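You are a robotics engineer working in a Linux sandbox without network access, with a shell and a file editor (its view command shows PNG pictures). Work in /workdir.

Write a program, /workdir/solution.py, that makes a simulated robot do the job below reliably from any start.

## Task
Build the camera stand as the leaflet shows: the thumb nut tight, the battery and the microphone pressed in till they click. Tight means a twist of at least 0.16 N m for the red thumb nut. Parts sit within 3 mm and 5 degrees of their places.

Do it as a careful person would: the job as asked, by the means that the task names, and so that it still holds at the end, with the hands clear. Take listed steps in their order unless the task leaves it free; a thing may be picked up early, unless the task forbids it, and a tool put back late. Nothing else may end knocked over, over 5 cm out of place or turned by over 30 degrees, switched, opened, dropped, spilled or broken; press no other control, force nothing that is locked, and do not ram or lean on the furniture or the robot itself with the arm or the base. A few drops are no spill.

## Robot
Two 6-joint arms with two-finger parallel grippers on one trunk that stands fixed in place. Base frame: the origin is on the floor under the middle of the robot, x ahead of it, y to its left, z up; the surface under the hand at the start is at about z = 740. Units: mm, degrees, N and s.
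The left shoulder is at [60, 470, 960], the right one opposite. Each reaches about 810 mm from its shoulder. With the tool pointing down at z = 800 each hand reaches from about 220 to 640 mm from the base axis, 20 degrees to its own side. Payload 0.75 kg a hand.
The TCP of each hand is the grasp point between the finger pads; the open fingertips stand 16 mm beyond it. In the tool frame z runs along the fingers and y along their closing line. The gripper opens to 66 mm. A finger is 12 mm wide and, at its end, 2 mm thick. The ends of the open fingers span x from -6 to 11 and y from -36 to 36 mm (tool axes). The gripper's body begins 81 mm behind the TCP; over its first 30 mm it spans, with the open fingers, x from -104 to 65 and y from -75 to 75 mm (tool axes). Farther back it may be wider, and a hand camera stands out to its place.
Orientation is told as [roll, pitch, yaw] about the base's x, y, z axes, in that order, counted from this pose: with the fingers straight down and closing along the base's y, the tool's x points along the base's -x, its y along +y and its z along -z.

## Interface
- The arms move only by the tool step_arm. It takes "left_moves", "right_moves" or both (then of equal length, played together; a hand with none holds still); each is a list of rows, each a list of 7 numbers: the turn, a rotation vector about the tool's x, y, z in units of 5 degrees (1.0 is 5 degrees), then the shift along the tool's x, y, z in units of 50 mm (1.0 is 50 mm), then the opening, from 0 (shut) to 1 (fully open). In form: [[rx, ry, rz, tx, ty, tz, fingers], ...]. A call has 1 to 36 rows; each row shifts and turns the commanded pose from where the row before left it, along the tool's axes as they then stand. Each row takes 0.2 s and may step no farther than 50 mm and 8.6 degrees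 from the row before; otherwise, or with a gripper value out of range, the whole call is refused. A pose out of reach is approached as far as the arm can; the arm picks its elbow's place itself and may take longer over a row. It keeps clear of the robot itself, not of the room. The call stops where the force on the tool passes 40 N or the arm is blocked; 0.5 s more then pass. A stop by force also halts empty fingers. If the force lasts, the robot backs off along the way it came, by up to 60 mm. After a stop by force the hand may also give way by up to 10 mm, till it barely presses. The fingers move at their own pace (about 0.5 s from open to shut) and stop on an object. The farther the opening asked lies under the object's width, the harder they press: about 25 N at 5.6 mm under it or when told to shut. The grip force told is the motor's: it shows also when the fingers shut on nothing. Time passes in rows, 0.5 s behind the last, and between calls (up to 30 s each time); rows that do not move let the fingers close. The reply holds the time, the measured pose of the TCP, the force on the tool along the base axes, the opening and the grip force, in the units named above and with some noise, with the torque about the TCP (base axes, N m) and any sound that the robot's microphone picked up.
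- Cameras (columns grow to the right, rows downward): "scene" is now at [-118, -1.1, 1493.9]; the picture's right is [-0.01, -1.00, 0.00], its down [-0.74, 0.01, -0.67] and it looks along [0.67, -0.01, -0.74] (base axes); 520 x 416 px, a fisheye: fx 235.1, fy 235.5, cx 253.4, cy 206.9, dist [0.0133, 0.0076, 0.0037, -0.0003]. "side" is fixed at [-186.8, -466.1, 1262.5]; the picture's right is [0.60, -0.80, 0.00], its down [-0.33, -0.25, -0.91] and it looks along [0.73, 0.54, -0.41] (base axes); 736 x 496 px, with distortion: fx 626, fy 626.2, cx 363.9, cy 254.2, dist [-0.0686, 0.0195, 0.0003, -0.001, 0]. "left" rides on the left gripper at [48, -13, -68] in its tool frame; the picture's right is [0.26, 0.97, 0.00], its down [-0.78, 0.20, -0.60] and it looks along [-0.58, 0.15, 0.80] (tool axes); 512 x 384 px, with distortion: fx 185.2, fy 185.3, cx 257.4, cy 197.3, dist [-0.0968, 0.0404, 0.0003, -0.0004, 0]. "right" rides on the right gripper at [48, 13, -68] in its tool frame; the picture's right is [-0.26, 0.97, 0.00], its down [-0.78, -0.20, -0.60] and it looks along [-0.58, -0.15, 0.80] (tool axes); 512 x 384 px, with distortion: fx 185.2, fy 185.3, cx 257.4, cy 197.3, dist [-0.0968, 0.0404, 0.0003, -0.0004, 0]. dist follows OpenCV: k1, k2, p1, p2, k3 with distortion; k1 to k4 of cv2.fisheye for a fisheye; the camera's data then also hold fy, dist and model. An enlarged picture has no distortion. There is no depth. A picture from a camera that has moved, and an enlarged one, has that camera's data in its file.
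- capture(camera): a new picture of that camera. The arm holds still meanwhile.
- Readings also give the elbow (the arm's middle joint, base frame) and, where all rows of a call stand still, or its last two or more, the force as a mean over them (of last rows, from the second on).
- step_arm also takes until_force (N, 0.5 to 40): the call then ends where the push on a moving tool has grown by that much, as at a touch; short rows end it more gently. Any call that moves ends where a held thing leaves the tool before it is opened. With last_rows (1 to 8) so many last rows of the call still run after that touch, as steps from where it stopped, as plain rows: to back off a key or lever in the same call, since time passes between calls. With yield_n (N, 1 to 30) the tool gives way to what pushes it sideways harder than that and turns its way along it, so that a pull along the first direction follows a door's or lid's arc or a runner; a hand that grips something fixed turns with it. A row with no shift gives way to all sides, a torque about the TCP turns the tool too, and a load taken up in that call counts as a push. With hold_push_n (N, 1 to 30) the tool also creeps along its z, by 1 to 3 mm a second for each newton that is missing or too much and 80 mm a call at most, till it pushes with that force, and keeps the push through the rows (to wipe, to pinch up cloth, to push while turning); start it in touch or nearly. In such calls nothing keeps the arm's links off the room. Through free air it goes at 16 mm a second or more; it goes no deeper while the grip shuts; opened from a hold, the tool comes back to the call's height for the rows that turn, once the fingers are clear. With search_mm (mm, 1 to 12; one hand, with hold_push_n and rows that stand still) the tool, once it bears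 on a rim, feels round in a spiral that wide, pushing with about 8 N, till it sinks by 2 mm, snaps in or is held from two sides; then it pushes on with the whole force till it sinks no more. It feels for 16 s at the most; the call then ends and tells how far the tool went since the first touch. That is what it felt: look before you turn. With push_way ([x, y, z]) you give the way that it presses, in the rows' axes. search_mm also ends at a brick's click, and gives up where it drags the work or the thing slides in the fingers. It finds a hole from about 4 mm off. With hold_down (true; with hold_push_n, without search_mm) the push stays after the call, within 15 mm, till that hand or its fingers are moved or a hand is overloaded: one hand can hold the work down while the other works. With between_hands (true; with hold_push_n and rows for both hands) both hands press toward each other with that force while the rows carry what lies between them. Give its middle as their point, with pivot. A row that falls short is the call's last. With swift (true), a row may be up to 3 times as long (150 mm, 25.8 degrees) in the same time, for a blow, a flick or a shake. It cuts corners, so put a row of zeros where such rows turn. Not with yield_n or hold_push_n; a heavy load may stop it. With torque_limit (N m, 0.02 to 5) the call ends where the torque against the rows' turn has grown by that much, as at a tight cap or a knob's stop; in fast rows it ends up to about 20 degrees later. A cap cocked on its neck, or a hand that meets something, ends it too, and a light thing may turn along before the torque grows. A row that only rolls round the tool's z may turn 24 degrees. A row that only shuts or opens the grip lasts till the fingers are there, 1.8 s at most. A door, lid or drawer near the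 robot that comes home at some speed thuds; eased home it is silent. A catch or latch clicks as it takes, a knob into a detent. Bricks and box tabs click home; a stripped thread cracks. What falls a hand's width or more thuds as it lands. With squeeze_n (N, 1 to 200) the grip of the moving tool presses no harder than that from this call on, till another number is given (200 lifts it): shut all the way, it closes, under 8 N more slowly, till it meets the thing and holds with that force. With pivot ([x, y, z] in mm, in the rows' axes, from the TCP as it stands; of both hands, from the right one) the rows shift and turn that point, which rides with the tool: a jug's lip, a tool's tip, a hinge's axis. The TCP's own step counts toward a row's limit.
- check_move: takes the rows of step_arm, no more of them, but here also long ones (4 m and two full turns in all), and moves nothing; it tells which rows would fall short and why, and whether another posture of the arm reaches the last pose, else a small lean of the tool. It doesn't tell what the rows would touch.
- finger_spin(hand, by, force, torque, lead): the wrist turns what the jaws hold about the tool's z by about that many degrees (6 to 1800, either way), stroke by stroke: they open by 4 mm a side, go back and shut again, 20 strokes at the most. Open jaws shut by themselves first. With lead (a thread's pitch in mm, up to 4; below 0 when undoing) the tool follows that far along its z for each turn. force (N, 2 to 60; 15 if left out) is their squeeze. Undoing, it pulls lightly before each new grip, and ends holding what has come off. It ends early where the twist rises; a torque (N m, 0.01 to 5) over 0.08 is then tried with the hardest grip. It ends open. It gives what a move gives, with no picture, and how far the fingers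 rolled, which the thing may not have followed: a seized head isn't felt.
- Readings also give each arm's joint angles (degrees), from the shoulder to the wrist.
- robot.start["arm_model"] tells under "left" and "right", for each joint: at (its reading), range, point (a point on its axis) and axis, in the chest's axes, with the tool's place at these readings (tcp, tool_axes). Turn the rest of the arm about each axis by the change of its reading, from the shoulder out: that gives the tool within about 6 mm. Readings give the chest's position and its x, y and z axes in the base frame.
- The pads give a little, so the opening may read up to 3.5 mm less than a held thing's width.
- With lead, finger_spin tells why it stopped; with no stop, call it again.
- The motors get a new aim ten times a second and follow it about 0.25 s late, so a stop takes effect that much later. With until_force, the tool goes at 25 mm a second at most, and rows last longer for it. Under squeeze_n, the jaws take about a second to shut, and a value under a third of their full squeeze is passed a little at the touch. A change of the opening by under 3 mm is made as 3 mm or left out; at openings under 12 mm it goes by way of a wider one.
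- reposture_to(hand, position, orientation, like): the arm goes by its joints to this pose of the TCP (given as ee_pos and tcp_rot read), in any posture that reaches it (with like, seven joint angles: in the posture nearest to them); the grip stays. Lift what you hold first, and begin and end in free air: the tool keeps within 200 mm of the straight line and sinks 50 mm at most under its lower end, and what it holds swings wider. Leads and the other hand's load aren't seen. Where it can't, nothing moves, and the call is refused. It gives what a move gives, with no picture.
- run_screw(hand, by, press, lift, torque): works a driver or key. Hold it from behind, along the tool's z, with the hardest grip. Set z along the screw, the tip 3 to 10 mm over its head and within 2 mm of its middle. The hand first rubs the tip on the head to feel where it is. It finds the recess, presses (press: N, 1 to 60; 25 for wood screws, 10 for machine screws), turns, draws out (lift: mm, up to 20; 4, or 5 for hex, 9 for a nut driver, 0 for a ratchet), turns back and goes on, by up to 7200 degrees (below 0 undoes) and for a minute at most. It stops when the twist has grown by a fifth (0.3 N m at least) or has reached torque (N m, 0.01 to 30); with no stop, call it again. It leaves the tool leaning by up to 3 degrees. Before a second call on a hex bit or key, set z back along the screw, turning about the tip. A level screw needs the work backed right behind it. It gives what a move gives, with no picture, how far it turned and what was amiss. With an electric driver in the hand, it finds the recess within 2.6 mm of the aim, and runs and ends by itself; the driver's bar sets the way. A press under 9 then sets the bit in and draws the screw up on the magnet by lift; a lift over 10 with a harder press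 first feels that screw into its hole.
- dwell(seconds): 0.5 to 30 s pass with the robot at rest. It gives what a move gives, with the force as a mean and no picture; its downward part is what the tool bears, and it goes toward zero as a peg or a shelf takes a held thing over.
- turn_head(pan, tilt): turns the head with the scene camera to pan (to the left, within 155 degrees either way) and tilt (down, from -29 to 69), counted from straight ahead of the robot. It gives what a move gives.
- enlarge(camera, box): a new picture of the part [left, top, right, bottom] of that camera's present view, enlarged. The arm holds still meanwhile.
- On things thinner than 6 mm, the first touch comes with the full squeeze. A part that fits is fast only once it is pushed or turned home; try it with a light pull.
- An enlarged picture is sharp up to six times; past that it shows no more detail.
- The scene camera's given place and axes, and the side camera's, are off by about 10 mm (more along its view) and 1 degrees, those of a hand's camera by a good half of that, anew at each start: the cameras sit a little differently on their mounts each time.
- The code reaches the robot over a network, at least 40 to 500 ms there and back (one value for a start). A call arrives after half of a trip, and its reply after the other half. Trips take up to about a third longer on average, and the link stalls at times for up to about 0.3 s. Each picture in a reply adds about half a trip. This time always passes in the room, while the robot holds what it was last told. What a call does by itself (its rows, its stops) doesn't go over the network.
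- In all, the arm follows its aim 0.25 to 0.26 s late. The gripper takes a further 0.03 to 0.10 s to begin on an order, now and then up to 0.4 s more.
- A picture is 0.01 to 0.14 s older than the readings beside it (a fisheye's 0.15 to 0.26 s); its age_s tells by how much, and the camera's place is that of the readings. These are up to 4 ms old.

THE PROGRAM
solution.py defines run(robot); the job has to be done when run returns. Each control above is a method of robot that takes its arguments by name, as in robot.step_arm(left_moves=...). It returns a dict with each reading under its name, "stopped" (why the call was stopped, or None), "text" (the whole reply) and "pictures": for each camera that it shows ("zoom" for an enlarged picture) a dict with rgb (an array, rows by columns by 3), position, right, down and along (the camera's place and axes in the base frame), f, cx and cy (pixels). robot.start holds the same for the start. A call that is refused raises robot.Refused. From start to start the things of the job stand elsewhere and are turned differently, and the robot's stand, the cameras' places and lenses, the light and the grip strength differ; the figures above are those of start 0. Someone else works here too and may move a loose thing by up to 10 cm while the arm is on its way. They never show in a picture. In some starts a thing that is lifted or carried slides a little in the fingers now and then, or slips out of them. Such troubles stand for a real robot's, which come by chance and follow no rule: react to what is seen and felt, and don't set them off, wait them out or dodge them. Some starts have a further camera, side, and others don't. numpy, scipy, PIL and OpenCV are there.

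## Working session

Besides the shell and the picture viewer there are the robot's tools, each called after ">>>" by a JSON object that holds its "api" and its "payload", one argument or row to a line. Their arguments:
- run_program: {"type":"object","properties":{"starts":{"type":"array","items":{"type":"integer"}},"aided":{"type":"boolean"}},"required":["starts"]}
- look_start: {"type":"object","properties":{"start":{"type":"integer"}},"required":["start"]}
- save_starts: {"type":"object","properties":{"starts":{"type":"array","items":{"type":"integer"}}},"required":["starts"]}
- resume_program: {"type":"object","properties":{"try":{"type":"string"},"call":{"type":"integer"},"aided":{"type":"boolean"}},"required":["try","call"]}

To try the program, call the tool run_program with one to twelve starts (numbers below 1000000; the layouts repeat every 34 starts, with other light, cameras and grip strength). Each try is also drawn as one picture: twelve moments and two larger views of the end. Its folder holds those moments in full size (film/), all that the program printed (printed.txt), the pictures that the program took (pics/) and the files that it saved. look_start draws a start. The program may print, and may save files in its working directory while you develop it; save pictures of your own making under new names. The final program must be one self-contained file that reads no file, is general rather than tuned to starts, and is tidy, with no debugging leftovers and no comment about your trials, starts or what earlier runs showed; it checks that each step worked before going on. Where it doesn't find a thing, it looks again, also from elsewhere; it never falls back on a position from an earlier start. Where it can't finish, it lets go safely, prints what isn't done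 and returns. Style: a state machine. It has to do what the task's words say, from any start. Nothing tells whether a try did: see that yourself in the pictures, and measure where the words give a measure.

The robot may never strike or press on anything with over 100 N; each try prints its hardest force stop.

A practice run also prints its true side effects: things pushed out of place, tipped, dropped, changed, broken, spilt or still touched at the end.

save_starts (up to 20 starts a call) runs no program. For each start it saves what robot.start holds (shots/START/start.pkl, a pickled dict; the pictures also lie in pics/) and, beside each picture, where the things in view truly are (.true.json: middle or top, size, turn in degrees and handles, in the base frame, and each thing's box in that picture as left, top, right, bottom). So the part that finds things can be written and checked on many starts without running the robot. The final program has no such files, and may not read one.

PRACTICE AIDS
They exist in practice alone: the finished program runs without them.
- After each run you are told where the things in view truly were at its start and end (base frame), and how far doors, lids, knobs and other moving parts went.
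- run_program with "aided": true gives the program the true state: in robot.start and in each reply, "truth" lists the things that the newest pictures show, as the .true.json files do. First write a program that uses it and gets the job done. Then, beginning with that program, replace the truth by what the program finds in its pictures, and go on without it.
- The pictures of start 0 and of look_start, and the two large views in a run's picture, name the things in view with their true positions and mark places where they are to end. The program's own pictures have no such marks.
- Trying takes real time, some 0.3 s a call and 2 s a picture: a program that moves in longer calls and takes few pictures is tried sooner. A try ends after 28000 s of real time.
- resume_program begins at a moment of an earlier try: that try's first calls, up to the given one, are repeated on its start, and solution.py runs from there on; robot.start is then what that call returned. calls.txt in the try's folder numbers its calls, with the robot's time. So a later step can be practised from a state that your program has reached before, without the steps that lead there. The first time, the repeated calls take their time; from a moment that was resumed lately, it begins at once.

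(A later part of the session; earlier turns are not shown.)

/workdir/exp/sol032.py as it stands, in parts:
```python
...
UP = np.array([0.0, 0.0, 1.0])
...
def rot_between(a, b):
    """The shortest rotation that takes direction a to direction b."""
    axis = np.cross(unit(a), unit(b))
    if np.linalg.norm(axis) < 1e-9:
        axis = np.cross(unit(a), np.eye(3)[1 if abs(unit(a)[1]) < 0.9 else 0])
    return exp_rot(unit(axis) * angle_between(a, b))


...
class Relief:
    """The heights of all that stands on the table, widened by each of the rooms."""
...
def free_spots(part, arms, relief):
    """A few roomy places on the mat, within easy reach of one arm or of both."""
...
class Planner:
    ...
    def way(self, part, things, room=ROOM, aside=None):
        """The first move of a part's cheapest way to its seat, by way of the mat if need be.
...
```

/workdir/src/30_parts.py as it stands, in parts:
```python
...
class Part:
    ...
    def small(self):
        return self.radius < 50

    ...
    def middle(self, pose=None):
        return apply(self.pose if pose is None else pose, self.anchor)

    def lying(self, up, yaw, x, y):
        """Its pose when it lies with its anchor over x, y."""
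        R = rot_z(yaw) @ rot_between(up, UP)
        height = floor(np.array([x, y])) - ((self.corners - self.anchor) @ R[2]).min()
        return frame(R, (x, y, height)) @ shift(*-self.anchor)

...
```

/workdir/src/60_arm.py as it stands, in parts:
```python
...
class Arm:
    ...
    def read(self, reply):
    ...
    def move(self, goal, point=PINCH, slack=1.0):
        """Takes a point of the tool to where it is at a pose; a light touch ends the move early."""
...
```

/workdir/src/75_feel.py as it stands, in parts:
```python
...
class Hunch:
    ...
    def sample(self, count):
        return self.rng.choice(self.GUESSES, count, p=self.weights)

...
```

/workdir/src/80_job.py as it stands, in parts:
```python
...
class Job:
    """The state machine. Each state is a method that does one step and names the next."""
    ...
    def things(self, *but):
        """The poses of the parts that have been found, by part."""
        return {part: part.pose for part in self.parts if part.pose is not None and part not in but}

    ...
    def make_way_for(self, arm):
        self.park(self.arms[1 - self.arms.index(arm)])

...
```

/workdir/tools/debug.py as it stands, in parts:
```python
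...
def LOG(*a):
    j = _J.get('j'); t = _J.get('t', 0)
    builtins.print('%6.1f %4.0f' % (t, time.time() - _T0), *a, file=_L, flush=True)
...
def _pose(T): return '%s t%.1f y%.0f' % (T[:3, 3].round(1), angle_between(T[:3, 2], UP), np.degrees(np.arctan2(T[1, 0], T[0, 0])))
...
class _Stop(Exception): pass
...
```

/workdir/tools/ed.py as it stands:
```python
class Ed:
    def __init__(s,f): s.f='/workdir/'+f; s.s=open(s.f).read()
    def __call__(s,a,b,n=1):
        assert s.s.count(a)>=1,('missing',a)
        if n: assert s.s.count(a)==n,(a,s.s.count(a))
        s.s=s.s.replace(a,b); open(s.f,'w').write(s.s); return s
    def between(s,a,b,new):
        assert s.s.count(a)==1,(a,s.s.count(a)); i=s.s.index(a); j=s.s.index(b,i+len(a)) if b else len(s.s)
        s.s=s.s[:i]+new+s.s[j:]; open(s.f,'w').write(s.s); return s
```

```bash
cd /workdir && python3 - <<'E'
exec(open('tools/ed.py').read())
e=Ed('src/30_parts.py')
e('''    def small(self):
        return self.radius < 50
''','''    def can_be_felt(self):
        """Whether it is small enough to be hidden by a cloth, and has a flat top for the fingertips to land on."""
        return self.radius < 50 and self.ups[0, 2] == 1
''')
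e=Ed('src/80_job.py')
e('part.small','part.can_be_felt',2)
e=Ed('src/75_feel.py')
e('self.part, self.up, self.rng = part, part.ups[0], np.random.default_rng(len(part.sightings))','self.part, self.rng = part, np.random.default_rng(len(part.sightings))')
e('points = (np.r_[part.skin, part.corners] - part.anchor) @ rot_between(self.up, UP).T','points = np.r_[part.skin, part.corners] - part.anchor')
e('self.sample(2000), self.part.order if self.up[2] == 1 else 1','self.sample(2000), self.part.order')
e('self.part.lying(self.up, ','self.part.lying(UP, ')
E
cat > exp/cloth.py <<'E'

HIDE = [('thumb nut', (0, -520)), ('counterweight', (30, -540)), ('battery', (10, 520)), ('camera', (0, -540))]
_S = dict(k=-1, hidden=False, n=0)
def _aside(self, part, spots):
    self.part = part; things = self.things()
    self.move = self.planner.way(part, things, aside=spots or free_spots(part, self.arms, Relief(things)))
    if not np.isfinite(self.move.cost):
        LOG('NO WAY', part.name)
        if _S['hidden'] or _S['k'] < 0: raise _Stop()
        _S['k'] += 1; _S['n'] = 0; return self.plan
    self.make_way_for(self.move.arm)
    return self.reach
def _plan(self):
    _S['n'] += 1
    if _S['n'] > 4: raise _Stop()
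    if _S['k'] < 0:
        part = min((p for p in self.parts[1:] if p.pose is not None and p.can_be_felt), key=lambda p: p.middle()[1])
        if part.middle()[1] < -425: return _aside(self, part, None)
        _S['k'] = 0
    if _S['k'] >= len(HIDE): raise _Stop()
    part = self.part = self.kit[HIDE[_S['k']][0]]
    if part.pose is None: return self.feel
    return _aside(self, part, None if _S['hidden'] else [np.array(HIDE[_S['k']][1], float)])
Job.plan = _plan
_lay = Job.lay
def _lay2(self):
    r = _lay(self); _S['n'] = 0
    if _S['k'] >= 0:
        if _S['hidden']: _S['k'] += 1
        else:
            LOG('HIDDEN', self.part.name, self.part.middle(), _pose(self.part.pose)); self.part.sightings = [self.part.middle() + (40, 60 * np.sign(-self.part.middle()[1]), 0)]
            self.part.pose = None; self.searches[self.part] += 1
        _S['hidden'] = not _S['hidden']
    return r
Job.lay = _lay2
E
sed -n 140,200p tools/debug.py; ./build.sh dev none 9 "" exp/cloth.py
```

```text
        if name == STOP_AT or name == 'plan' and (STOP_AT == self.part.name or self.tries[self.part] >= MAX_TRIES): raise _Stop()
        _save(self, name); LOG('==', name, self.part.name if self.part else '', 'call', _J.get('n')); r = f(self)
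        if name in ('plan', 'take_nut') and self.move:
            m = self.move; A, B = self.part.pose @ m.grasp, m.target @ m.grasp
            LOG('  move', m.part.name, m.arm.name, 'cost %.1f' % m.cost, 'snug' * (m.room == SNUG), 'w', m.width, 'final' if m.final else 'RELAY ' + _pose(m.target), 'tilts %.0f %.0f' % (angle_between(A[:3, 2], -UP), angle_between(B[:3, 2], -UP)), m.arm.joints(A).round(), m.arm.joints(B).round())
        if name == 'grasp': LOG('  width', self.move.arm.width)
        if name == 'calibrate':
            for a in self.arms: LOG('  mount', twist_between(np.eye(4), a.mount_error, a.camera[:3, 3]), 'errors', a.calibration.errors.round(1))
        return r
    setattr(Job, name, g)
for _n in STATES: _state(_n)
_ch = Job.check_hold
def check_hold(self):
    if not self.holding(): LOG('  width', self.move.arm.width)
    _ch(self)
Job.check_hold = check_hold
_lu = read_label
def read_label(part, views, others):
    pose = part.pose; _lu(part, views, others); LOG('  ink', part.ink, 'turned %.0f' % gap(pose, part.pose)[1])
_po = print_on
def print_on(pose, views, others):
    r = _po(pose, views, others)
    if r: LOG('    print %.2f z%.1f' % (r, pose[2, 2]), [round(float(_po(pose, [v], others)), 2) for v in views], [int(angle_between(pose[:3, 2], v.pose[:3, 3] - pose[:3, 3])) for v in views])
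    return r
_fl = find_leaflet
def find_leaflet(view):
    _IN[0] = 1; r = _fl(view); _IN[0] = 0; LOG('  leaflet#%d' % _sheet([view], [LEAFLET], 'leaf'), r, _pose(LEAFLET.pose)); return r
_tch = Hunch.touched
def touched(self, tool, hit):
    _tch(self, tool, hit); g = self.sample(2000); p = self.places[g]; m = complex(np.median(p.real), np.median(p.imag))
    LOG('    touch', apply(tool, SHUT_TIPS).round(1), 'HIT' * int(hit), 'best', np.round(m), '%.2f' % np.mean(abs(p - m) < 6.5))
_lh = Calibration.learn_height
def learn_height(self, q, point, height):
    a = apply(self.pose(q), point); _lh(self, q, point, height); d = apply(self.pose(q), point) - a
    if np.abs(d).max() > 1: LOG('    touch levelled by', d.round(1))
Calibration.learn_height = learn_height
Hunch.touched = touched
_tv = Job.table_views
def table_views(self, *a):
    v = _tv(self, *a); _J['views'] = v; return v
Job.table_views = table_views
_sv = Job.survey
def survey(self):
    r = _sv(self); LOG('  survey#%d' % _sheet(_J['views'], list(self.bodies().values()), 'survey')); return r
Job.survey = survey
def run(robot):
    robot = _Count(robot); j = _J['j'] = _resume(robot) if RESUME else Job(robot)
    try: j.run()
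    except _Stop: pass
    except Exception: LOG(traceback.format_exc()); builtins.print(traceback.format_exc()[-700:])
    LOG('END', {p.name: _pose(p.pose) for p in j.kit.values() if p.pose is not None}, 'base', inv(j.rig.base)[:3, 3])
    builtins.print('seated', [p.name[:4] for p in j.kit.values() if p.seated], 'tries', list(j.tries.values()), 'real %.0f' % (time.time() - _T0))
2762 solution.py
```

>>> {"api": "run_program", "payload": {
  "starts": [115,23,8,18]
}}

```text
start 115: the program ran to its end; ended at 1063 s after 667 calls; force stops 0; side effects: none; picture: runs/035_start115/film.png
truly, at the start (base frame, mm): square column middle [548.0, 422.0, 836.0], turned -90.0 degrees; black arm middle [387.0, 316.0, 767.0], turned 178.0 degrees; steel counterweight middle [512.0, -412.0, 752.0], turned -118.0 degrees; ring light middle [498.0, -177.0, 758.0], turned 74.0 degrees; blue camera middle [346.0, 47.0, 770.0], turned 29.0 degrees; orange battery middle [463.0, 434.0, 762.0], turned -136.0 degrees; red thumb nut middle [353.0, -140.0, 756.0], turned 86.0 degrees; microphone middle [671.0, -341.0, 752.0], turned 164.0 degrees; steel foot middle [468.0, 63.0, 771.0], turned -90.0 degrees; project board middle [473.0, 60.0, 759.0], turned -90.0 degrees
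truly, at the end (base frame, mm): square column middle [548.0, 422.0, 836.0], turned -90.0 degrees; black arm middle [387.0, 316.0, 767.0], turned 179.0 degrees; steel counterweight middle [363.0, -48.0, 761.0], turned -115.0 degrees; ring light middle [498.0, -177.0, 758.0], turned 75.0 degrees; blue camera middle [346.0, 47.0, 770.0], turned 30.0 degrees; orange battery middle [486.0, 581.0, 753.0], turned 89.0 degrees; red thumb nut middle [432.0, -299.0, 756.0], turned -154.0 degrees; microphone middle [671.0, -341.0, 752.0], turned 164.0 degrees
Setback: the battery lies otherwise than it seemed.
seated ['foot'] tries [0, 0, 0, 0, 0, 0, 0, 0, 0] real 882

start 23: the program ran to its end; ended at 5515 s after 3393 calls; force stops 0; side effects: none; picture: runs/035_start23/film.png
truly, at the start (base frame, mm): square column middle [598.0, 422.0, 836.0], turned -90.0 degrees; black arm middle [440.0, 520.0, 764.0], turned -89.0 degrees; steel counterweight middle [563.0, -415.0, 752.0], turned 23.0 degrees; ring light middle [703.0, -286.0, 755.0], turned 9.0 degrees; blue camera middle [392.0, -247.0, 770.0], turned 17.0 degrees; orange battery middle [723.0, 392.0, 753.0], turned -45.0 degrees; red thumb nut middle [495.0, -366.0, 747.0], turned 5.0 degrees; microphone middle [639.0, 15.0, 761.0], turned -64.0 degrees; steel foot middle [518.0, 63.0, 771.0], turned -90.0 degrees; project board middle [523.0, 60.0, 759.0], turned -90.0 degrees
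truly, at the end (base frame, mm): square column middle [598.0, 422.0, 836.0], turned -90.0 degrees; black arm middle [440.0, 521.0, 764.0], turned -89.0 degrees; steel counterweight middle [404.0, 44.0, 761.0], turned 35.0 degrees; ring light middle [703.0, -286.0, 755.0], turned 9.0 degrees; blue camera middle [523.0, -547.0, 761.0], turned -71.0 degrees; orange battery middle [423.0, 239.0, 762.0], turned -59.0 degrees; red thumb nut middle [405.0, -49.0, 756.0], turned 34.0 degrees; microphone middle [636.0, 13.0, 761.0], turned -153.0 degrees
Setback: the battery is not where it was.
Setback: the jaws do not hold the camera.
Setback: the camera is neither to be seen nor to be felt.
Setback: the camera is neither to be seen nor to be felt.
seated ['foot'] tries [0, 1, 0, 0, 0, 0, 0, 0, 0] real 3378

start 8: the program ran to its end; ended at 1235 s after 806 calls; force stops 0; side effects: none; picture: runs/035_start8/film.png
truly, at the start (base frame, mm): square column middle [548.0, 472.0, 836.0], turned -90.0 degrees; black arm middle [471.0, 345.0, 767.0], turned 0.0 degrees; steel counterweight middle [313.0, -136.0, 758.0], turned -45.0 degrees; ring light middle [535.0, -115.0, 758.0], turned -90.0 degrees; blue camera middle [348.0, 105.0, 770.0], turned -134.0 degrees; orange battery middle [360.0, 481.0, 762.0], turned 69.0 degrees; red thumb nut middle [504.0, -362.0, 747.0], turned -24.0 degrees; microphone middle [368.0, -250.0, 761.0], turned -108.0 degrees; steel foot middle [468.0, 113.0, 771.0], turned -90.0 degrees; project board middle [473.0, 110.0, 759.0], turned -90.0 degrees; leaflet middle [802.0, 124.0, 873.0], turned -96.0 degrees
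truly, at the end (base frame, mm): square column middle [548.0, 472.0, 836.0], turned -90.0 degrees; black arm middle [472.0, 345.0, 767.0], turned 0.0 degrees; steel counterweight middle [313.0, -136.0, 758.0], turned -45.0 degrees; ring light middle [535.0, -115.0, 758.0], turned -90.0 degrees; blue camera middle [348.0, 105.0, 770.0], turned -134.0 degrees; orange battery middle [518.0, 624.0, 753.0], turned 103.0 degrees; red thumb nut middle [354.0, 2.0, 756.0], turned 100.0 degrees; microphone middle [365.0, -249.0, 761.0], turned 164.0 degrees
Setback: the battery is not where it was.
Setback: the battery is not where it was.
seated ['foot'] tries [0, 0, 0, 0, 0, 0, 0, 0, 0] real 1016

start 18: the program ran to its end; ended at 3552 s after 2312 calls; force stops 0; side effects: none; picture: runs/035_start18/film.png
truly, at the start (base frame, mm): square column middle [598.0, 372.0, 836.0], turned -90.0 degrees; black arm middle [476.0, 259.0, 767.0], turned 180.0 degrees; steel counterweight middle [724.0, -323.0, 752.0], turned 86.0 degrees; ring light middle [575.0, -224.0, 758.0], turned -166.0 degrees; blue camera middle [346.0, -77.0, 761.0], turned 170.0 degrees; orange battery middle [405.0, 144.0, 762.0], turned 140.0 degrees; red thumb nut middle [350.0, -239.0, 747.0], turned 10.0 degrees; microphone middle [539.0, -424.0, 752.0], turned -95.0 degrees; steel foot middle [518.0, 13.0, 771.0], turned -90.0 degrees; project board middle [523.0, 10.0, 759.0], turned -90.0 degrees
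truly, at the end (base frame, mm): square column middle [598.0, 372.0, 836.0], turned -90.0 degrees; black arm middle [476.0, 259.0, 767.0], turned 180.0 degrees; steel counterweight middle [724.0, -323.0, 752.0], turned 86.0 degrees; ring light middle [575.0, -224.0, 758.0], turned -166.0 degrees; blue camera middle [517.0, -540.0, 761.0], turned -83.0 degrees; orange battery middle [495.0, 359.0, 762.0], turned 119.0 degrees; red thumb nut middle [404.0, 12.0, 756.0], turned 105.0 degrees; microphone middle [539.0, -424.0, 752.0], turned -95.0 degrees
Setback: the camera is neither to be seen nor to be felt.
Setback: something is in the way of the right hand.
Setback: the jaws do not hold the camera.
seated ['foot'] tries [0, 1, 0, 0, 0, 0, 0, 0, 0] real 2287
```

```bash
cd /workdir && for s in 115 8; do echo "#### $s"; grep -E "touch|HIDDEN|PRINT|== feel|width|move |held|NO WAY|== search" runs/035_start$s/log.txt | cut -c1-170; done
```

```text
#### 115
  88.1  155   move counterweight right cost 4.7  w 38 RELAY [-110. -110.    9.] t0.0 y-120 tilts 0 0 [  12.   40.   90.   -7.   51. -109.] [56. 49. 69. -7. 62. 51.]
 134.9  165 == feel counterweight call 19
 157.0  181     touch levelled by [ 0. -0.  1.]
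 157.0  181     touch [  46.6 -461.6   24. ] HIT best (45-462j) 0.26
 170.6  191     touch [  60.2 -448.8   19.5]  best (38-468j) 0.38
 186.3  203     touch [  61.5 -479.6   24. ] HIT best (46-473j) 0.59
 200.1  212     touch [  71.5 -473.4   19.3]  best (43-471j) 0.81
 216.8  225     touch [  52.7 -492.9   24. ] HIT best (43-477j) 0.87
 226.2  242   move counterweight right cost 4.7  w 38 RELAY [-110. -110.    9.] t0.0 y0 tilts 0 0 [10. 39. 91. -7. 50.  7.] [56. 49. 70. -7. 62. 51.]
 262.6  270   width 37.2
 270.5  281   held: off [-5.2 -0.3 37.   0.3  1.9  0.4] target moved [0. 0. 0. 0. 0. 0.] grip [ 2.4 -1.2  3.9 -0.6  1.5 -0.1] w 37.2
 299.0  319   move thumb nut right cost 7.2  w 30 RELAY [   0. -520.    0.] t0.0 y-15 tilts 1 0 [51. 36. 96. -7. 48. 31.] [  4.  33. 105.  -8.  43.   0.]
 329.9  342   width 29.0
 336.6  350   held: off [-1.1  1.6 38.8  0.5  0.  -0.6] target moved [0. 0. 0. 0. 0. 0.] grip [ 0.6 -0.9  0.4 -0.2  0.3  0.6] w 29.0
 355.5  367 HIDDEN thumb nut [   0. -520.    9.] [   0. -520.    0.] t0.0 y-15
 362.3  380 == feel thumb nut call 139
 394.1  394     touch levelled by [-0.  -0.1  1.6]
 394.1  395     touch [  39.1 -461.2   -0.1]  best (19-489j) 0.01
 409.1  403     touch [  65.3 -476.    10.1]  best (13-496j) 0.01
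 424.2  412     touch [  35.4 -494.1   10.2]  best (7-498j) 0.01
 438.0  419     touch [   0.8 -478.3    9.8]  best (10-502j) 0.01
 452.8  427     touch [ -19.8 -454.6   10.5]  best (15-505j) 0.01
 467.3  435     touch [  69.6 -507.1   10.5]  best (8-506j) 0.01
 482.3  444     touch [  33.1 -522.3   10. ]  best (4-500j) 0.01
 496.1  452     touch [  49.3 -540.5   10.9]  best (3-497j) 0.01
 511.1  462     touch [   0.2 -505.2   10.6]  best (3-492j) 0.00
 524.9  469     touch [ -32.  -485.6   10.4]  best (7-499j) 0.00
 539.1  478     touch [  53.7 -448.7   10.5]  best (3-502j) 0.00
 553.4  485     touch [  91.6 -500.5    8.9]  best (-1-508j) 0.00
 567.3  493     touch [  82.4 -532.3    8.9]  best (-10-500j) 0.00
 580.3  500     touch [   3.7 -543.    10.5]  best (-10-481j) 0.00
 594.1  509     touch [ -31.9 -521.8    9.7]  best (-6-474j) 0.00
 607.7  517     touch [  12.4 -453.3   10.6]  best (-12-484j) 0.00
 621.7  525     touch [ -49.6 -450.4    9.9]  best (-8-490j) 0.00
 634.8  533     touch [ -66.  -494.1   10.8]  best (2-497j) 0.00
 646.9  540     touch [ -62.1 -468.1   10.3]  best (7-502j) 0.00
 661.8  551     touch [  30.6 -564.9   10.4]  best (1-479j) 0.00
 674.6  558     touch [  72.8 -565.    10.5]  best (-12-478j) 0.00
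 688.7  566     touch [  -9.  -570.1    9.1]  best (-1-470j) 0.00
 701.5  573     touch [ -33.5 -542.8   10.6]  best -470j 0.00
 714.3  580     touch [ -65.  -523.9   10.3]  best (5-460j) 0.00
 728.5  589     touch [  35.2 -477.     9.8]  best (-2-453j) 0.00
 741.4  596     touch [  81.9 -473.5   10.5]  best (-6-448j) 0.00
 753.8  603     touch [ 106.  -514.4   10.7]  best (-5-439j) 0.00
 767.2  611     touch [  47.9 -585.3    9.5]  best (-11-434j) 0.00
 780.1  618     touch [  15.3 -594.2    9.9]  best (-14-434j) 0.00
 793.2  626     touch [ -41.1 -581.4   10.1]  best (-11+439j) 0.00
 806.1  634     touch [ -59.5 -555.    10.3]  best (-7+440j) 0.00
 821.2  645     touch levelled by [-0.1 -0.1  1.4]
 821.2  645     touch [   3.3 -521.2   15. ] HIT best (2-523j) 0.26
 837.0  656     touch [  18.8 -519.3    4.5]  best (-7-523j) 0.48
 853.0  667     touch levelled by [-0.1 -0.1  3.6]
 853.0  667     touch [   8.2 -522.    14.7] HIT best (-7-525j) 0.85
 864.9  675     touch [  -5.6 -509.2    9.3]  best (-6-529j) 0.86
 874.2  693   move thumb nut right cost 7.2  w 30 RELAY [ -40. -360.    9.] t0.0 y135 tilts 0 0 [  3.  32. 106.  -8.  42.  -7.] [  28.   32.  105.   -8.   43. -111.]
 901.7  712   width 28.5
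 909.4  721   held: off [ 6.  -6.6 38.2 -1.9  1.1 -0.4] target moved [-0.  0.  0.  0.  0.  0.] grip [ 6.9  0.1  2.  -1.6  0.6  0.5] w 28.5
 937.7  757 NO WAY counterweight
 937.7  757   move counterweight left cost inf  w 38 final tilts 0 0 [58. 73. 20.  2. 88. 58.] [ 35.  33.  67.   2.  82. 140.]
 937.7  760   move battery left cost 4.1  w 26 RELAY [ 10. 520.   0.] t0.0 y-180 tilts 4 0 [  4.  27. 110.   1.  41. 136.] [-15.  36.  95.   2.  51. -15.]
 972.9  783   width 25.5
 983.0  794   held: off [ 5.5  1.6 40.1 -0.4 -0.4 -0.4] target moved [0. 0. 0. 0. 0. 0.] grip [0. 0. 0. 0. 0. 0.] w 25.5
1001.7  810 HIDDEN battery [ 10. 520.  13.] [ 10. 520.   0.] t0.0 y-180
1007.8  846   move battery right cost 10.0  w 56 RELAY [110. -70.   9.] t0.0 y150 tilts 22 40 [ -2.  33. 106.  -2.  63.   5.] [ 40.  65.  46.  18.  35. -42.]
1038.2  855 PRINT Setback: the battery lies otherwise than it seemed.
1050.8  882 NO WAY battery
#### 8
  89.0  152   move thumb nut right cost 4.8  w 30 RELAY [-120. -110.    9.] t0.0 y30 tilts 0 0 [13. 39. 91. -0. 51. 45.] [57. 55. 58.  0. 68. 58.]
 137.1  160 == feel thumb nut call 18
 158.4  176     touch levelled by [-0.1 -0.1  3.4]
 158.4  176     touch [  30.9 -473.1   14.9] HIT best (31-472j) 0.30
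 174.4  188     touch [  23.5 -456.1   10.7]  best (33-476j) 0.40
 191.6  200     touch [  53.7 -469.3    9.7]  best (29-478j) 0.57
 208.7  215     touch [  40.5 -465.2    7.8]  best (24-483j) 0.42
 225.0  225     touch [  43.1 -489.3    8. ]  best (20-479j) 0.73
 243.1  238     touch [  34.  -489.6    9.6]  best (16-476j) 0.68
 258.3  248     touch [  32.8 -469.9   10.2]  best (11-480j) 0.54
 277.6  262     touch [  25.  -475.2   10.2]  best (4-493j) 0.03
 295.8  277     touch levelled by [-0.2 -0.2  1.7]
 295.8  277     touch [  -0.7 -480.8   14.9] HIT best (3-480j) 0.37
 309.8  286     touch [  -2.2 -466.    10.7]  best (5-487j) 0.58
 326.0  297     touch [  21.  -485.2   10. ]  best (-3-488j) 0.46
 344.2  310     touch [  14.7 -486.3   10.7]  best (-9-488j) 0.30
 360.2  322     touch levelled by [-0.  -0.1  1.1]
 360.2  322     touch [   7.  -489.    14.9] HIT best (-7-491j) 0.65
 373.2  330     touch [   1.2 -503.8   10.8]  best (-9-485j) 0.84
 388.4  341     touch [ -22.3 -500.3   10.8]  best (-7-483j) 0.90
 397.9  358   move thumb nut right cost 4.8  w 30 RELAY [-120. -110.    9.] t0.0 y135 tilts 0 0 [ 13.  34. 103.  -0.  45.  15.] [ 58.  55.  58.   1.  68. -76.]
 427.4  378   width 28.8
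 435.1  388   held: off [-0.9 -0.7 36.9 -1.7  1.9  0.9] target moved [0. 0. 0. 0. 0. 0.] grip [ 2.7  0.9  3.9 -2.7  0.2 -0.4] w 28.8
 465.7  424 NO WAY thumb nut
 465.7  424   move thumb nut left cost inf  w 30 final tilts 0 0 [  59.   54.   59.   -3.   66. -137.] [ 38.  33.  64.  -2.  82. 127.]
 465.7  425 NO WAY counterweight
 465.7  425   move counterweight left cost inf  w 38 final tilts 21 0 [ 74.  76.  16. -23.  81.  74.] [ 33.  27.  77.  -2.  75. -58.]
 465.7  427   move battery left cost 4.1  w 26 RELAY [ 10. 520.  -0.] t0.0 y0 tilts 5 5 [  3.  18. 130.  -9.  35. -14.] [-19.  39.  90.  -3.  55. -20.]
 497.8  449   width 25.2
 502.2  455   held: off [-1.5  1.1 43.6 -0.1 -0.3 -0.9] target moved [0. 0. 0. 0. 0. 0.] grip [ 0.  0. -0.  0.  0.  0.] w 25.2
 518.1  467 HIDDEN battery [ 10. 520.  13.] [ 10. 520.  -0.] t0.0 y0
 524.3  502   move battery right cost 7.1  w 56 RELAY [-120. -160.    9.] t0.0 y120 tilts 40 25 [ 1. 44. 91.  9. 84. 15.] [ 60.  35.  98. -26.  28.  52.]
 555.5  514 == feel battery call 271
 584.9  530     touch levelled by [-1.3 -0.2  4.6]
 584.9  530     touch [ -92.2 -535.4   -0.1]  best (27+457j) 0.01
 623.3  555     touch levelled by [-0.2 -0.3 -2.3]
 623.3  555     touch [ 46.  458.2   0. ]  best (-17-446j) 0.00
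 639.2  564     touch [ 66.7 476.8  21.6]  best (-22-463j) 0.00
 654.4  573     touch [ 28.1 490.5  21. ]  best (-23-466j) 0.00
 669.6  581     touch [ -2.2 468.1  20.2]  best (-30-481j) 0.00
 685.0  590     touch [ 74.  511.8  20.6]  best (-34-491j) 0.01
 700.3  600     touch levelled by [ 0.  -0.3 -1.7]
 700.3  600     touch [-12.1 513.9  26.1] HIT best (-12+511j) 0.06
 715.3  610     touch [  6.6 516.9  26. ] HIT best (-3+516j) 0.15
 730.8  620     touch [ 19.  527.2  26.1] HIT best (4+520j) 0.25
 747.2  631     touch [ 28.7 517.3  25.9] HIT best (8+518j) 0.32
 763.1  642     touch [ 41.8 526.3  26. ] HIT best (16+520j) 0.59
 777.4  651     touch [ 33.  540.8  21.3]  best (15+518j) 0.61
 793.7  662     touch [  6.7 532.3  26. ] HIT best (15+521j) 0.64
 809.7  673     touch [ 48.9 516.5  26. ] HIT best (19+520j) 0.86
 823.9  682     touch [ 35.5 505.   21.2]  best (18+523j) 0.79
 840.1  692     touch [ -1.  507.6  26. ] HIT best (18+521j) 0.85
 848.4  720   move battery left cost 4.1  w 26 RELAY [-20. 320.   9.] t0.0 y60 tilts 0 0 [-20.  37.  93.  -2.  49. -14.] [  6.  27. 110.  -2.  42.  65.]
 876.0  735 PRINT Setback: the battery is not where it was.
 889.5  775   move battery right cost 7.1  w 56 RELAY [-120. -160.    9.] t0.0 y120 tilts 39 25 [ 1. 44. 91.  9. 84. 15.] [ 60.  36.  98. -27.  28.  53.]
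 921.3  787 == feel battery call 508
 950.8  804     touch levelled by [-0.4 -0.1  2.1]
 950.8  804     touch [ -93.  -542.5   -0.1]  best (13+466j) 0.00
 966.0  814     touch [ -59.6 -526.6   21.9]  best (15+474j) 0.00
 993.4  832     touch levelled by [ 0.  -0.1 -1.1]
 993.4  832     touch [ 18.3 522.1  26. ] HIT best (18+521j) 0.21
1008.5  843     touch [ 41.2 527.4  26. ] HIT best (23+523j) 0.28
1024.5  851     touch [  9.9 503.   21.2]  best (25+526j) 0.31
1040.8  861     touch [ -4.  523.7  26. ] HIT best (18+525j) 0.50
1057.0  871     touch [ 30.9 509.4  26. ] HIT best (19+523j) 0.60
1073.1  882     touch [ 53.  517.9  26. ] HIT best (24+522j) 0.86
1088.9  893     touch [ 50.  531.   26.1] HIT best (25+523j) 0.86
1106.0  906     touch [  6.3 511.9  26. ] HIT best (25+522j) 0.88
1120.0  914     touch [ 39.2 505.4  20.8]  best (24+524j) 0.81
1135.4  928     touch [  8.6 540.1  20.4]  best (25+522j) 0.81
1150.7  938     touch [ -5.6 523.6  21. ]  best (31+522j) 0.88
1165.0  947     touch [ 10.1 505.   20.5]  best (32+524j) 0.87
1181.3  958     touch [ 52.2 510.6  26. ] HIT best (32+523j) 0.89
1190.2  977   move battery left cost 4.8  w 26 RELAY [-110.  100.    9.] t0.0 y30 tilts 20 20 [-23.  32. 106.  20.  24. -48.] [ 51.  27. 113. -33.  39. 104.]
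1211.2  990 PRINT Setback: the battery is not where it was.
```

```bash
cd /workdir && for s in 18 23; do echo "#### $s"; grep -E "touch .*HIT|HIDDEN|PRINT|== feel|width|move |held|NO WAY|== search|levelled" runs/035_start$s/log.txt | cut -c1-125 | awk '{ $2=""; print }' | head -95; done
```

```text
#### 18
94.1  move thumb nut right cost 7.1 w 30 RELAY [ 0. -520. 0.] t0.0 y30 tilts 0 0 [ 39. 28. 114. -4. 40. 69.
153.0  width 28.6
159.3  held: off [-1.2 6. 37.2 1.3 -0.8 0.9] target moved [-0. 0. 0. 0. 0. 0.] grip [ 0.7 0.2 -0.2 -0.2 -0.9
174.6  HIDDEN thumb nut [ 0. -520. 9.] [ 0. -520. 0.] t0.0 y30
181.6  == feel thumb nut call 37
214.0  touch levelled by [ 0.5 -0.3 1.7]
359.5  touch levelled by [ 0.2 -0.4 1.4]
359.5  touch [ 7. -521.7 15. ] HIT best (7-519j) 0.13
393.4  touch [ -2.6 -515.8 14.9] HIT best (-4-519j) 0.37
508.4  touch [ 10.9 -533.9 15. ] HIT best (15-527j) 0.84
524.5  touch [ 34.1 -537.6 15.1] HIT best (18-530j) 0.80
553.0  move thumb nut right cost 5.9 w 30 RELAY [-120. 0. 9.] t0.0 y60 tilts 10 10 [-5. 38. 94. -3. 40. -6.] [5
584.2  width 28.4
594.9  held: off [ 0. -2.6 32. -0.6 0.2 -0.7] target moved [0. 0. 0. 0. 0. 0.] grip [ 2.6 -0.3 3. 0.4 0.1 0.7]
627.4  NO WAY counterweight
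627.4  move counterweight left cost inf w 38 final tilts 3 0 [50. 76. 16. -0. 91. 49.] [ 38. 60. 16. 0. 104. -55.
627.4  move battery left cost 4.2 w 26 RELAY [ 10. 520. 0.] t0.0 y0 tilts 2 0 [ 45. 39. 87. -2. 53. -87.] [ -7.
663.3  width 25.1
673.0  held: off [ 1.1 -6.1 33. -1.8 1. -0.1] target moved [0. 0. 0. 0. 0. 0.] grip [0. 0. 0. 0. 0. 0.] w 25.1
691.2  HIDDEN battery [ 10. 520. 13.] [ 10. 520. 0.] t0.0 y0
698.1  == search battery call 351
799.6  move battery right cost 6.9 w 56 RELAY [-110. 90. 9.] t0.0 y150 tilts 27 35 [-8. 44. 85. -3. 80. 10.] [59
832.6  == feel battery call 367
864.2  touch levelled by [ 0. -0.3 2.6]
1404.7  touch [ 0.2 519.3 26. ] HIT best (-1+519j) 0.07
1438.5  touch [-13.6 530.9 26. ] HIT best (-1+530j) 0.14
1501.5  touch [ 33.9 529.8 26. ] HIT best (14+525j) 0.75
1520.2  touch [ 29.9 510.4 26. ] HIT best (14+523j) 0.80
1554.3  touch [-15.3 520.3 26. ] HIT best (13+520j) 0.90
1563.2  move battery left cost 4.2 w 26 RELAY [-30. 350. 9.] t0.0 y-150 tilts 0 0 [ -7. 41. 85. 0. 54. -15.] [
1599.4  width 25.4
1609.8  held: off [-3.7 -3.9 40.6 1.1 0.6 2.4] target moved [-0. 0. 0. 0. 0. 0.] grip [-5.8 0. 1.7 1.1 -0.1
1638.0  move camera right cost 6.5 w 42 RELAY [ 0. -540. 0.] t0.0 y-120 tilts 1 0 [54. 42. 82. -4. 58. 65.] [ -5.
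1670.1  width 41.6
1680.1  held: off [ 2. -2. 40.5 -0.4 -0.2 -0. ] target moved [-0. 0. 0. 0. 0. 0.] grip [0.1 0. 0.3 0.2 0.2 0.3]
1699.6  HIDDEN camera [ 0. -540. 28.] [ 0. -540. 0.] t0.0 y-120
1706.5  move camera right cost 6.7 w 42 RELAY [ -70. -292. 39.] t90.0 y90 tilts 0 0 [ -5. 35. 95. -5. 51. 108.]
1731.0  == feel camera call 931
2966.1  PRINT Setback: the camera is neither to be seen nor to be felt.
2972.9  == feel camera call 1813
3053.6  touch levelled by [ 0.2 -0.1 3.6]
3053.6  touch [ 41.5 -530.6 43. ] HIT best (39-531j) 0.05
3329.9  touch levelled by [-0. -0. 1.2]
3329.9  touch [ -11.3 -512.7 43.2] HIT best (-10-508j) 0.04
3359.7  touch [ -2.1 -529.1 43.2] HIT best (-20-528j) 0.14
3376.0  touch [ -4.6 -555.1 43.2] HIT best (-16-537j) 0.53
3392.2  touch [ 14.1 -554.4 43.2] HIT best (-14-539j) 0.72
3422.5  touch [ 2. -512.1 43.2] HIT best (-14-538j) 0.81
3444.7  move camera right cost 6.5 w 42 RELAY [ -70. -320. 9.] t0.0 y90 tilts 0 0 [-6. 36. 92. -5. 53. 73.] [ 24.
3476.7  PRINT Setback: something is in the way of the right hand.
3489.2  move camera right cost 6.9 w 42 RELAY [ -70. -320. 9.] t0.0 y90 tilts 20 20 [ 2. 34. 98. -32. 48. 100.]
3530.9  width 31.1
3530.9  PRINT Setback: the jaws do not hold the camera.
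#### 23
98.2  move counterweight right cost 4.6 w 38 RELAY [-120. -20. 9.] t0.0 y-0 tilts 15 15 [ 4. 43. 84. 14. 45
152.1  == feel counterweight call 18
177.1  touch levelled by [-0.2 -0.1 3. ]
177.1  touch [ 49.1 -466.6 23.9] HIT best (46-464j) 0.28
195.8  touch [ 53.1 -481.9 24. ] HIT best (48-469j) 0.42
264.0  touch [ 36.1 -461.3 24. ] HIT best (45-476j) 0.95
275.2  move counterweight right cost 4.6 w 38 RELAY [-120. -20. 9.] t0.0 y15 tilts 15 15 [ 3. 41. 89. 13. 40
312.8  width 37.3
322.9  held: off [-0.1 2. 32.9 -0.3 1.5 -0.3] target moved [0. 0. 0. 0. 0. 0.] grip [-2.3 -0.7 1.7 -0.5 0.2 0.3]
354.1  move thumb nut right cost 5.4 w 30 RELAY [-120. -110. 9.] t0.0 y30 tilts 0 0 [15. 37. 96. -4. 46. 44.] [52.
388.5  width 28.7
395.8  held: off [ 0.1 3.5 38.5 0.5 0.6 0.7] target moved [0. 0. 0. 0. 0. 0.] grip [-0.3 0.3 0.6 0.3 0.1 -0.4]
428.9  NO WAY thumb nut
428.9  move thumb nut left cost inf w 30 final tilts 0 0 [57. 76. 15. 0. 87. 89.] [ 39. 59. 15. 0. 103. 41.]
428.9  NO WAY counterweight
428.9  move counterweight left cost inf w 38 final tilts 0 0 [52. 53. 60. 0. 65. 69.] [ 34. 41. 53. 0. 85. 141.
428.9  move battery left cost 8.7 w 26 RELAY [ 10. 520. 0.] t0.0 y-60 tilts 46 45 [ 18. 67. 43. -51. 55. 92.] [
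470.4  width 25.1
486.4  held: off [ 2.6 -7.5 39.4 0. 0.8 -0.8] target moved [ 0. 0. -0. 0. 0. 0.] grip [0. 0. 0. 0. 0. 0.] w 25.
504.9  HIDDEN battery [ 10. 520. 13.] [ 10. 520. 0.] t0.0 y-60
513.1  == search battery call 168
783.2  move battery right cost 6.6 w 26 RELAY [-110. 70. 9.] t0.0 y-150 tilts 22 55 [ 7. 54. 60. -2. 86. -2
816.9  == feel battery call 214
850.4  touch levelled by [-0.1 -0.2 2.9]
893.9  touch levelled by [-0.1 -0.1 -2.8]
1451.3  touch levelled by [-0. -0.1 -1.8]
1451.3  touch [ -7.8 530.3 26.1] HIT best (-5+531j) 0.08
1469.0  touch [ 10.1 543.9 26. ] HIT best (1+537j) 0.17
1486.4  touch [ 3.6 514.1 26. ] HIT best (3+529j) 0.34
1504.5  touch [ 8. 503.6 26. ] HIT best (4+523j) 0.49
1522.2  touch [ 24.9 512.5 26. ] HIT best (8+523j) 0.58
1540.8  touch [ 28.9 500.6 26. ] HIT best (10+519j) 0.79
1558.0  touch [ 40. 506.2 26. ] HIT best (13+518j) 0.84
1576.9  touch [ 16.1 541.8 26. ] HIT best (14+520j) 0.88
1586.0  move battery left cost 4.1 w 26 RELAY [-100. 180. 9.] t0.0 y0 tilts 0 0 [-13. 41. 86. -0. 51. -66.] [
1609.6  PRINT Setback: the battery is not where it was.
1624.1  move battery right cost 8.1 w 56 RELAY [-110. 70. 9.] t0.0 y-60 tilts 36 50 [-4. 48. 81. 22. 77. 25.] [ 6
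1652.3  == feel battery call 736
1688.1  touch levelled by [-0.2 -0. 4.2]
1749.2  touch levelled by [-0. -0. -1.3]
1769.6  touch [ 17.1 514.8 26. ] HIT best (14+517j) 0.22
1788.1  touch [ 19.1 536.5 26. ] HIT best (15+522j) 0.34
1806.5  touch [ 8.6 543.7 26. ] HIT best (14+525j) 0.39
1858.1  touch [ 44.5 518. 26. ] HIT best (22+527j) 0.57
1875.7  touch [ 31.2 547.4 26. ] HIT best (26+530j) 0.59
1929.5  touch [ 23.4 501.2 26. ] HIT best (26+525j) 0.84
1955.3  move battery left cost 4.5 w 26 RELAY [-100. 180. 9.] t0.0 y30 tilts 20 20 [ -6. 47. 76. -21. 63. 123.]
1998.6  width 25.1
2016.7  held: off [-0.6 -1.1 38.4 0.4 0.3 0.9] target moved [ 0. -0. 0. 0. 0. 0.] grip [-1.2 0.9 0.3 0.2 -0.
2046.0  move camera right cost 6.6 w 42 RELAY [ 0. -540. 0.] t0.0 y-90 tilts 0 0 [ 36. 27. 107. -4. 45. 19.]
2080.6  width 41.2
2087.5  held: off [-1.1 1.3 36.5 0.4 -0.7 -0.1] target moved [0. 0. 0. 0. 0. 0.] grip [ 1.1 0.1 0.8 -0.8 0.4 -0.1]
2108.1  HIDDEN camera [ 0. -540. 28.] [ 0. -540. 0.] t0.0 y-90
2115.1  == feel camera call 994
2165.6  touch levelled by [ 0. -0.1 2. ]
2219.3  touch levelled by [-0. -0.1 2.2]
2219.3  touch [ -2.2 -522.3 43.1] HIT best (-6-524j) 0.08
2237.8  touch [ 19.3 -533.5 43.2] HIT best (4-531j) 0.13
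2256.4  touch [ 28.2 -552. 43.1] HIT best (12-538j) 0.26
2480.3  touch [ 23.3 -567.3 43.2] HIT best (5-545j) 0.85
2763.8  move camera left cost 7.1 w 42 RELAY [-110. 70. 9.] t0.0 y30 tilts 0 0 [-23. 34. 97. -0. 47. -67.] [4
2798.1  width 0.0
2798.1  PRINT Setback: the jaws do not hold the camera.
2810.3  == feel camera call 1463
2910.6  touch levelled by [ 0. -0. 1.4]
4134.4  PRINT Setback: the camera is neither to be seen nor to be felt.
4139.6  == feel camera call 2348
4240.1  touch levelled by [ 0. -0. 1.2]
5502.8  PRINT Setback: the camera is neither to be seen nor to be felt.
```

```bash
cd /workdir && grep -n -A8 "^ 848.4" runs/035_start8/log.txt | cut -c1-200; cat tools/show.py | head -20; grep -n -B2 -A22 "def cloth" src/40_vision.py; grep -n -A16 "def looking_for" src/40_vision.py; grep -n -A24 "def colour_match" src/*.py
```

```text
181: 848.4  700   weigh#0 column 0.68 [ 75.1 361.9   9.1] t0.2 y-0 moved 0.2 0.3
182: 848.4  701   weigh#0 ring light 0.89 [  61.9 -225.4    8.8] t0.4 y10 moved 0.7 0.3
183: 848.4  702   weigh#0 arm 0.75 [-52.3 234.2   9.9] t0.4 y0 moved 0.6 0.2
184: 848.4  702   weigh#0 camera 0.65 [-125.4   -6.6    9.6] t1.2 y-134 moved 0.5 0.3
185: 848.4  702   weigh#0 thumb nut 0.70 [-119.3 -108.7    9.5] t0.6 y135 moved 1.6 0.6
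186: 848.4  703   weigh#0 microphone 0.55 [-117.  -388.8   21.8] t92.8 y109 moved 2.8 0.6
187: 848.4  703   weigh#0 counterweight 0.72 [-154.5 -247.2    6. ] t21.3 y-1 moved 0.7 0.5
188: 848.4  706   ink [0. 0. 0. 0.] turned 0
189: 848.4  707   survey#47
190: 848.4  707 == plan battery call 499
191: 848.4  720   move battery left cost 4.1  w 26 RELAY [-20. 320.   9.] t0.0 y60 tilts 0 0 [-20.  37.  93.  -2.  49. -14.] [  6.  27. 110.  -2.  42.  65.]
192: 848.4  720 == reach battery call 499
193- 872.3  731   fit#48 hand[-2.  -0.6  0.7 -0.1  0.7  0.3] brd 0.79/0.73
194- 872.3  731   weigh#49 battery 0.00 [ 18.1 521.1   0. ] t0.0 y7 moved 0.0 0.0
195- 872.3  731   fit#50  
196- 872.3  731   weigh#51 battery 0.00 [ 18.1 521.1   0. ] t0.0 y7 moved 0.0 0.0
197- 876.0  734   fit#52 hand[-0.1 -0.6 -0.2 -0.   0.  -0.1] brd 0.70/0.49
198- 876.0  735   weigh#53 battery 0.00 [ 17.5 521.    0. ] t0.5 y7 moved 0.6 0.5
199- 876.0  735   fit#54 hand[ 0.2 -0.1  0.   0.   0.  -0. ] part[-0.9  0.1 -0.  -0.  -0.   1.4] batt 0.01/0.01
200- 876.0  735   weigh#55 battery 0.00 [ 17.2 521.2  -0. ] t0.0 y8 moved 0.0 0.0
import sys,glob,cv2,numpy as np
sc=float(sys.argv[1]); cols=int(sys.argv[2]); ims=[]
for a in sys.argv[3:]:
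    if '_' in a: run=a
    else: ims.append(cv2.imread(glob.glob(f'/workdir/runs/{run}/o/{int(a):03d}_*')[0]))
W=max(i.shape[1] for i in ims); H=max(i.shape[0] for i in ims); ims=[np.pad(i,((0,H-i.shape[0]),(0,W-i.shape[1]),(0,0))) for i in ims]
while len(ims)%cols: ims.append(0*ims[0])
im=np.vstack([np.hstack(ims[k:k+cols]) for k in range(0,len(ims),cols)])
cv2.imwrite('/tmp/a.png',cv2.resize(im,None,fx=sc,fy=sc,interpolation=cv2.INTER_AREA))
111-        self.hidden |= cv2.dilate(self.silhouette(mesh.quads, pose), np.ones((2 * int(margin) + 1,) * 2, np.uint8))
112-
113:    def cloth(self, colours):
114-        """A mask of the large patches of these colours, with the stripes in them."""
115-        scale = min(self.f / (1.3 * max(self.pose[2, 3], 60)), 6)
116-        seam, speck = (cv2.getStructuringElement(cv2.MORPH_ELLIPSE, (int(mm * scale) | 1,) * 2) for mm in (16, 5))
117-        mask = cv2.morphologyEx((self.colours[colours].max(0) > 0.6).astype(np.uint8), cv2.MORPH_OPEN, speck)
118-        count, labels, stats, _ = cv2.connectedComponentsWithStats(cv2.morphologyEx(mask, cv2.MORPH_CLOSE, seam))
119-        large = stats[:, cv2.CC_STAT_AREA] > min((65 * scale) ** 2, 12000)
120-        return cv2.dilate((large & (np.arange(count) > 0))[labels].astype(np.uint8), speck)
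121-
122-    def looking_for(self, part, bodies):
123-        """A copy that is blind to what these bodies explain, and to cloth that may lie over the part."""
124-        known, alike = np.zeros_like(self.hidden), np.zeros_like(self.hidden)
125-        for body in bodies:
126-            outline = Outline(self, body, bodies, np.zeros(3), 5000)
127-            run = 2 * outline.normal[:, ::-1] * [1, -1]
128-            strokes = np.round(np.stack([outline.uv - run, outline.uv + run], 1)).astype(np.int32)
129-            cv2.polylines(known, list(strokes), False, 1, 2)
130-            alike |= self.silhouette(body.mesh.quads[body.mesh.colours == part.colour], body.pose)
131-        view = copy.copy(self)
132-        view.colours, view.maps = self.colours.copy(), {}
133-        view.colours[part.colour] *= 1 - 0.5 * alike
134-        view.dx, view.dy = (np.where(known[..., None], 0, d).astype(np.float32) for d in (self.dx, self.dy))
135-        view.hidden = self.hidden | self.cloth([colour for colour in (ORANGE, NAVY) if colour != part.colour])
122:    def looking_for(self, part, bodies):
123-        """A copy that is blind to what these bodies explain, and to cloth that may lie over the part."""
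124-        known, alike = np.zeros_like(self.hidden), np.zeros_like(self.hidden)
125-        for body in bodies:
126-            outline = Outline(self, body, bodies, np.zeros(3), 5000)
127-            run = 2 * outline.normal[:, ::-1] * [1, -1]
128-            strokes = np.round(np.stack([outline.uv - run, outline.uv + run], 1)).astype(np.int32)
129-            cv2.polylines(known, list(strokes), False, 1, 2)
130-            alike |= self.silhouette(body.mesh.quads[body.mesh.colours == part.colour], body.pose)
131-        view = copy.copy(self)
132-        view.colours, view.maps = self.colours.copy(), {}
133-        view.colours[part.colour] *= 1 - 0.5 * alike
134-        view.dx, view.dy = (np.where(known[..., None], 0, d).astype(np.float32) for d in (self.dx, self.dy))
135-        view.hidden = self.hidden | self.cloth([colour for colour in (ORANGE, NAVY) if colour != part.colour])
136-        return view
137-
138-    def strength(self, across, along):
src/50_find.py:109:def colour_match(part, pose, views, others):
src/50_find.py-110-    """How well the colours agree where the part shows, and the largest share of it that one view shows."""
src/50_find.py-111-    body, dabs = Body(part.mesh, pose), apply(pose, part.dabs)
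src/50_find.py-112-    values, colours, halo, share = [np.zeros(0)], [np.zeros(0, int)], [0.0], 0.0
src/50_find.py-113-    for view in views:
src/50_find.py-114-        uv = view.project(dabs)
src/50_find.py-115-        facing = view.unblocked(dabs, [body])
src/50_find.py-116-        seen = facing & view.shows(uv) & view.unblocked(dabs, others)
src/50_find.py-117-        values.append(view.values(view.colours, part.dab_colours[seen], uv[seen]))
src/50_find.py-118-        colours.append(part.dab_colours[seen])
src/50_find.py-119-        share = max(share, seen.sum() / max(facing.sum(), 1))
src/50_find.py-120-        if part.colour in (RED, ORANGE, BLUE):
src/50_find.py-121-            rim = cv2.convexHull(uv.astype(np.float32))[:, 0]
src/50_find.py-122-            halo.append(view.values(view.colours, part.colour, rim + 0.4 * (rim - rim.mean(0))).mean())
src/50_find.py-123-    values, colours = np.concatenate(values), np.concatenate(colours)
src/50_find.py-124-    if not len(values):
src/50_find.py-125-        return 0.0, 0.0
src/50_find.py-126-    return np.average(values, weights=np.bincount(colours)[colours] ** -0.5) * (1 - max(halo)), share
src/50_find.py-127-
src/50_find.py-128-
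src/50_find.py-129-def grounded(part, pose, eye):
src/50_find.py-130-    """Slides a pose along the line of sight till the part rests on the table or the board."""
src/50_find.py-131-    ray = part.middle(pose) - eye
src/50_find.py-132-    for _ in range(2):
src/50_find.py-133-        points = apply(pose, part.skin)
```

```bash
cd /workdir && python3 tools/show.py 0.6 2 035_start8 49 53 035_start18 $(ls runs/035_start18/o | grep weigh | tail -4 | cut -c1-3 | head -2 | sed 's/^0*//')
```

```text
(no output)
```

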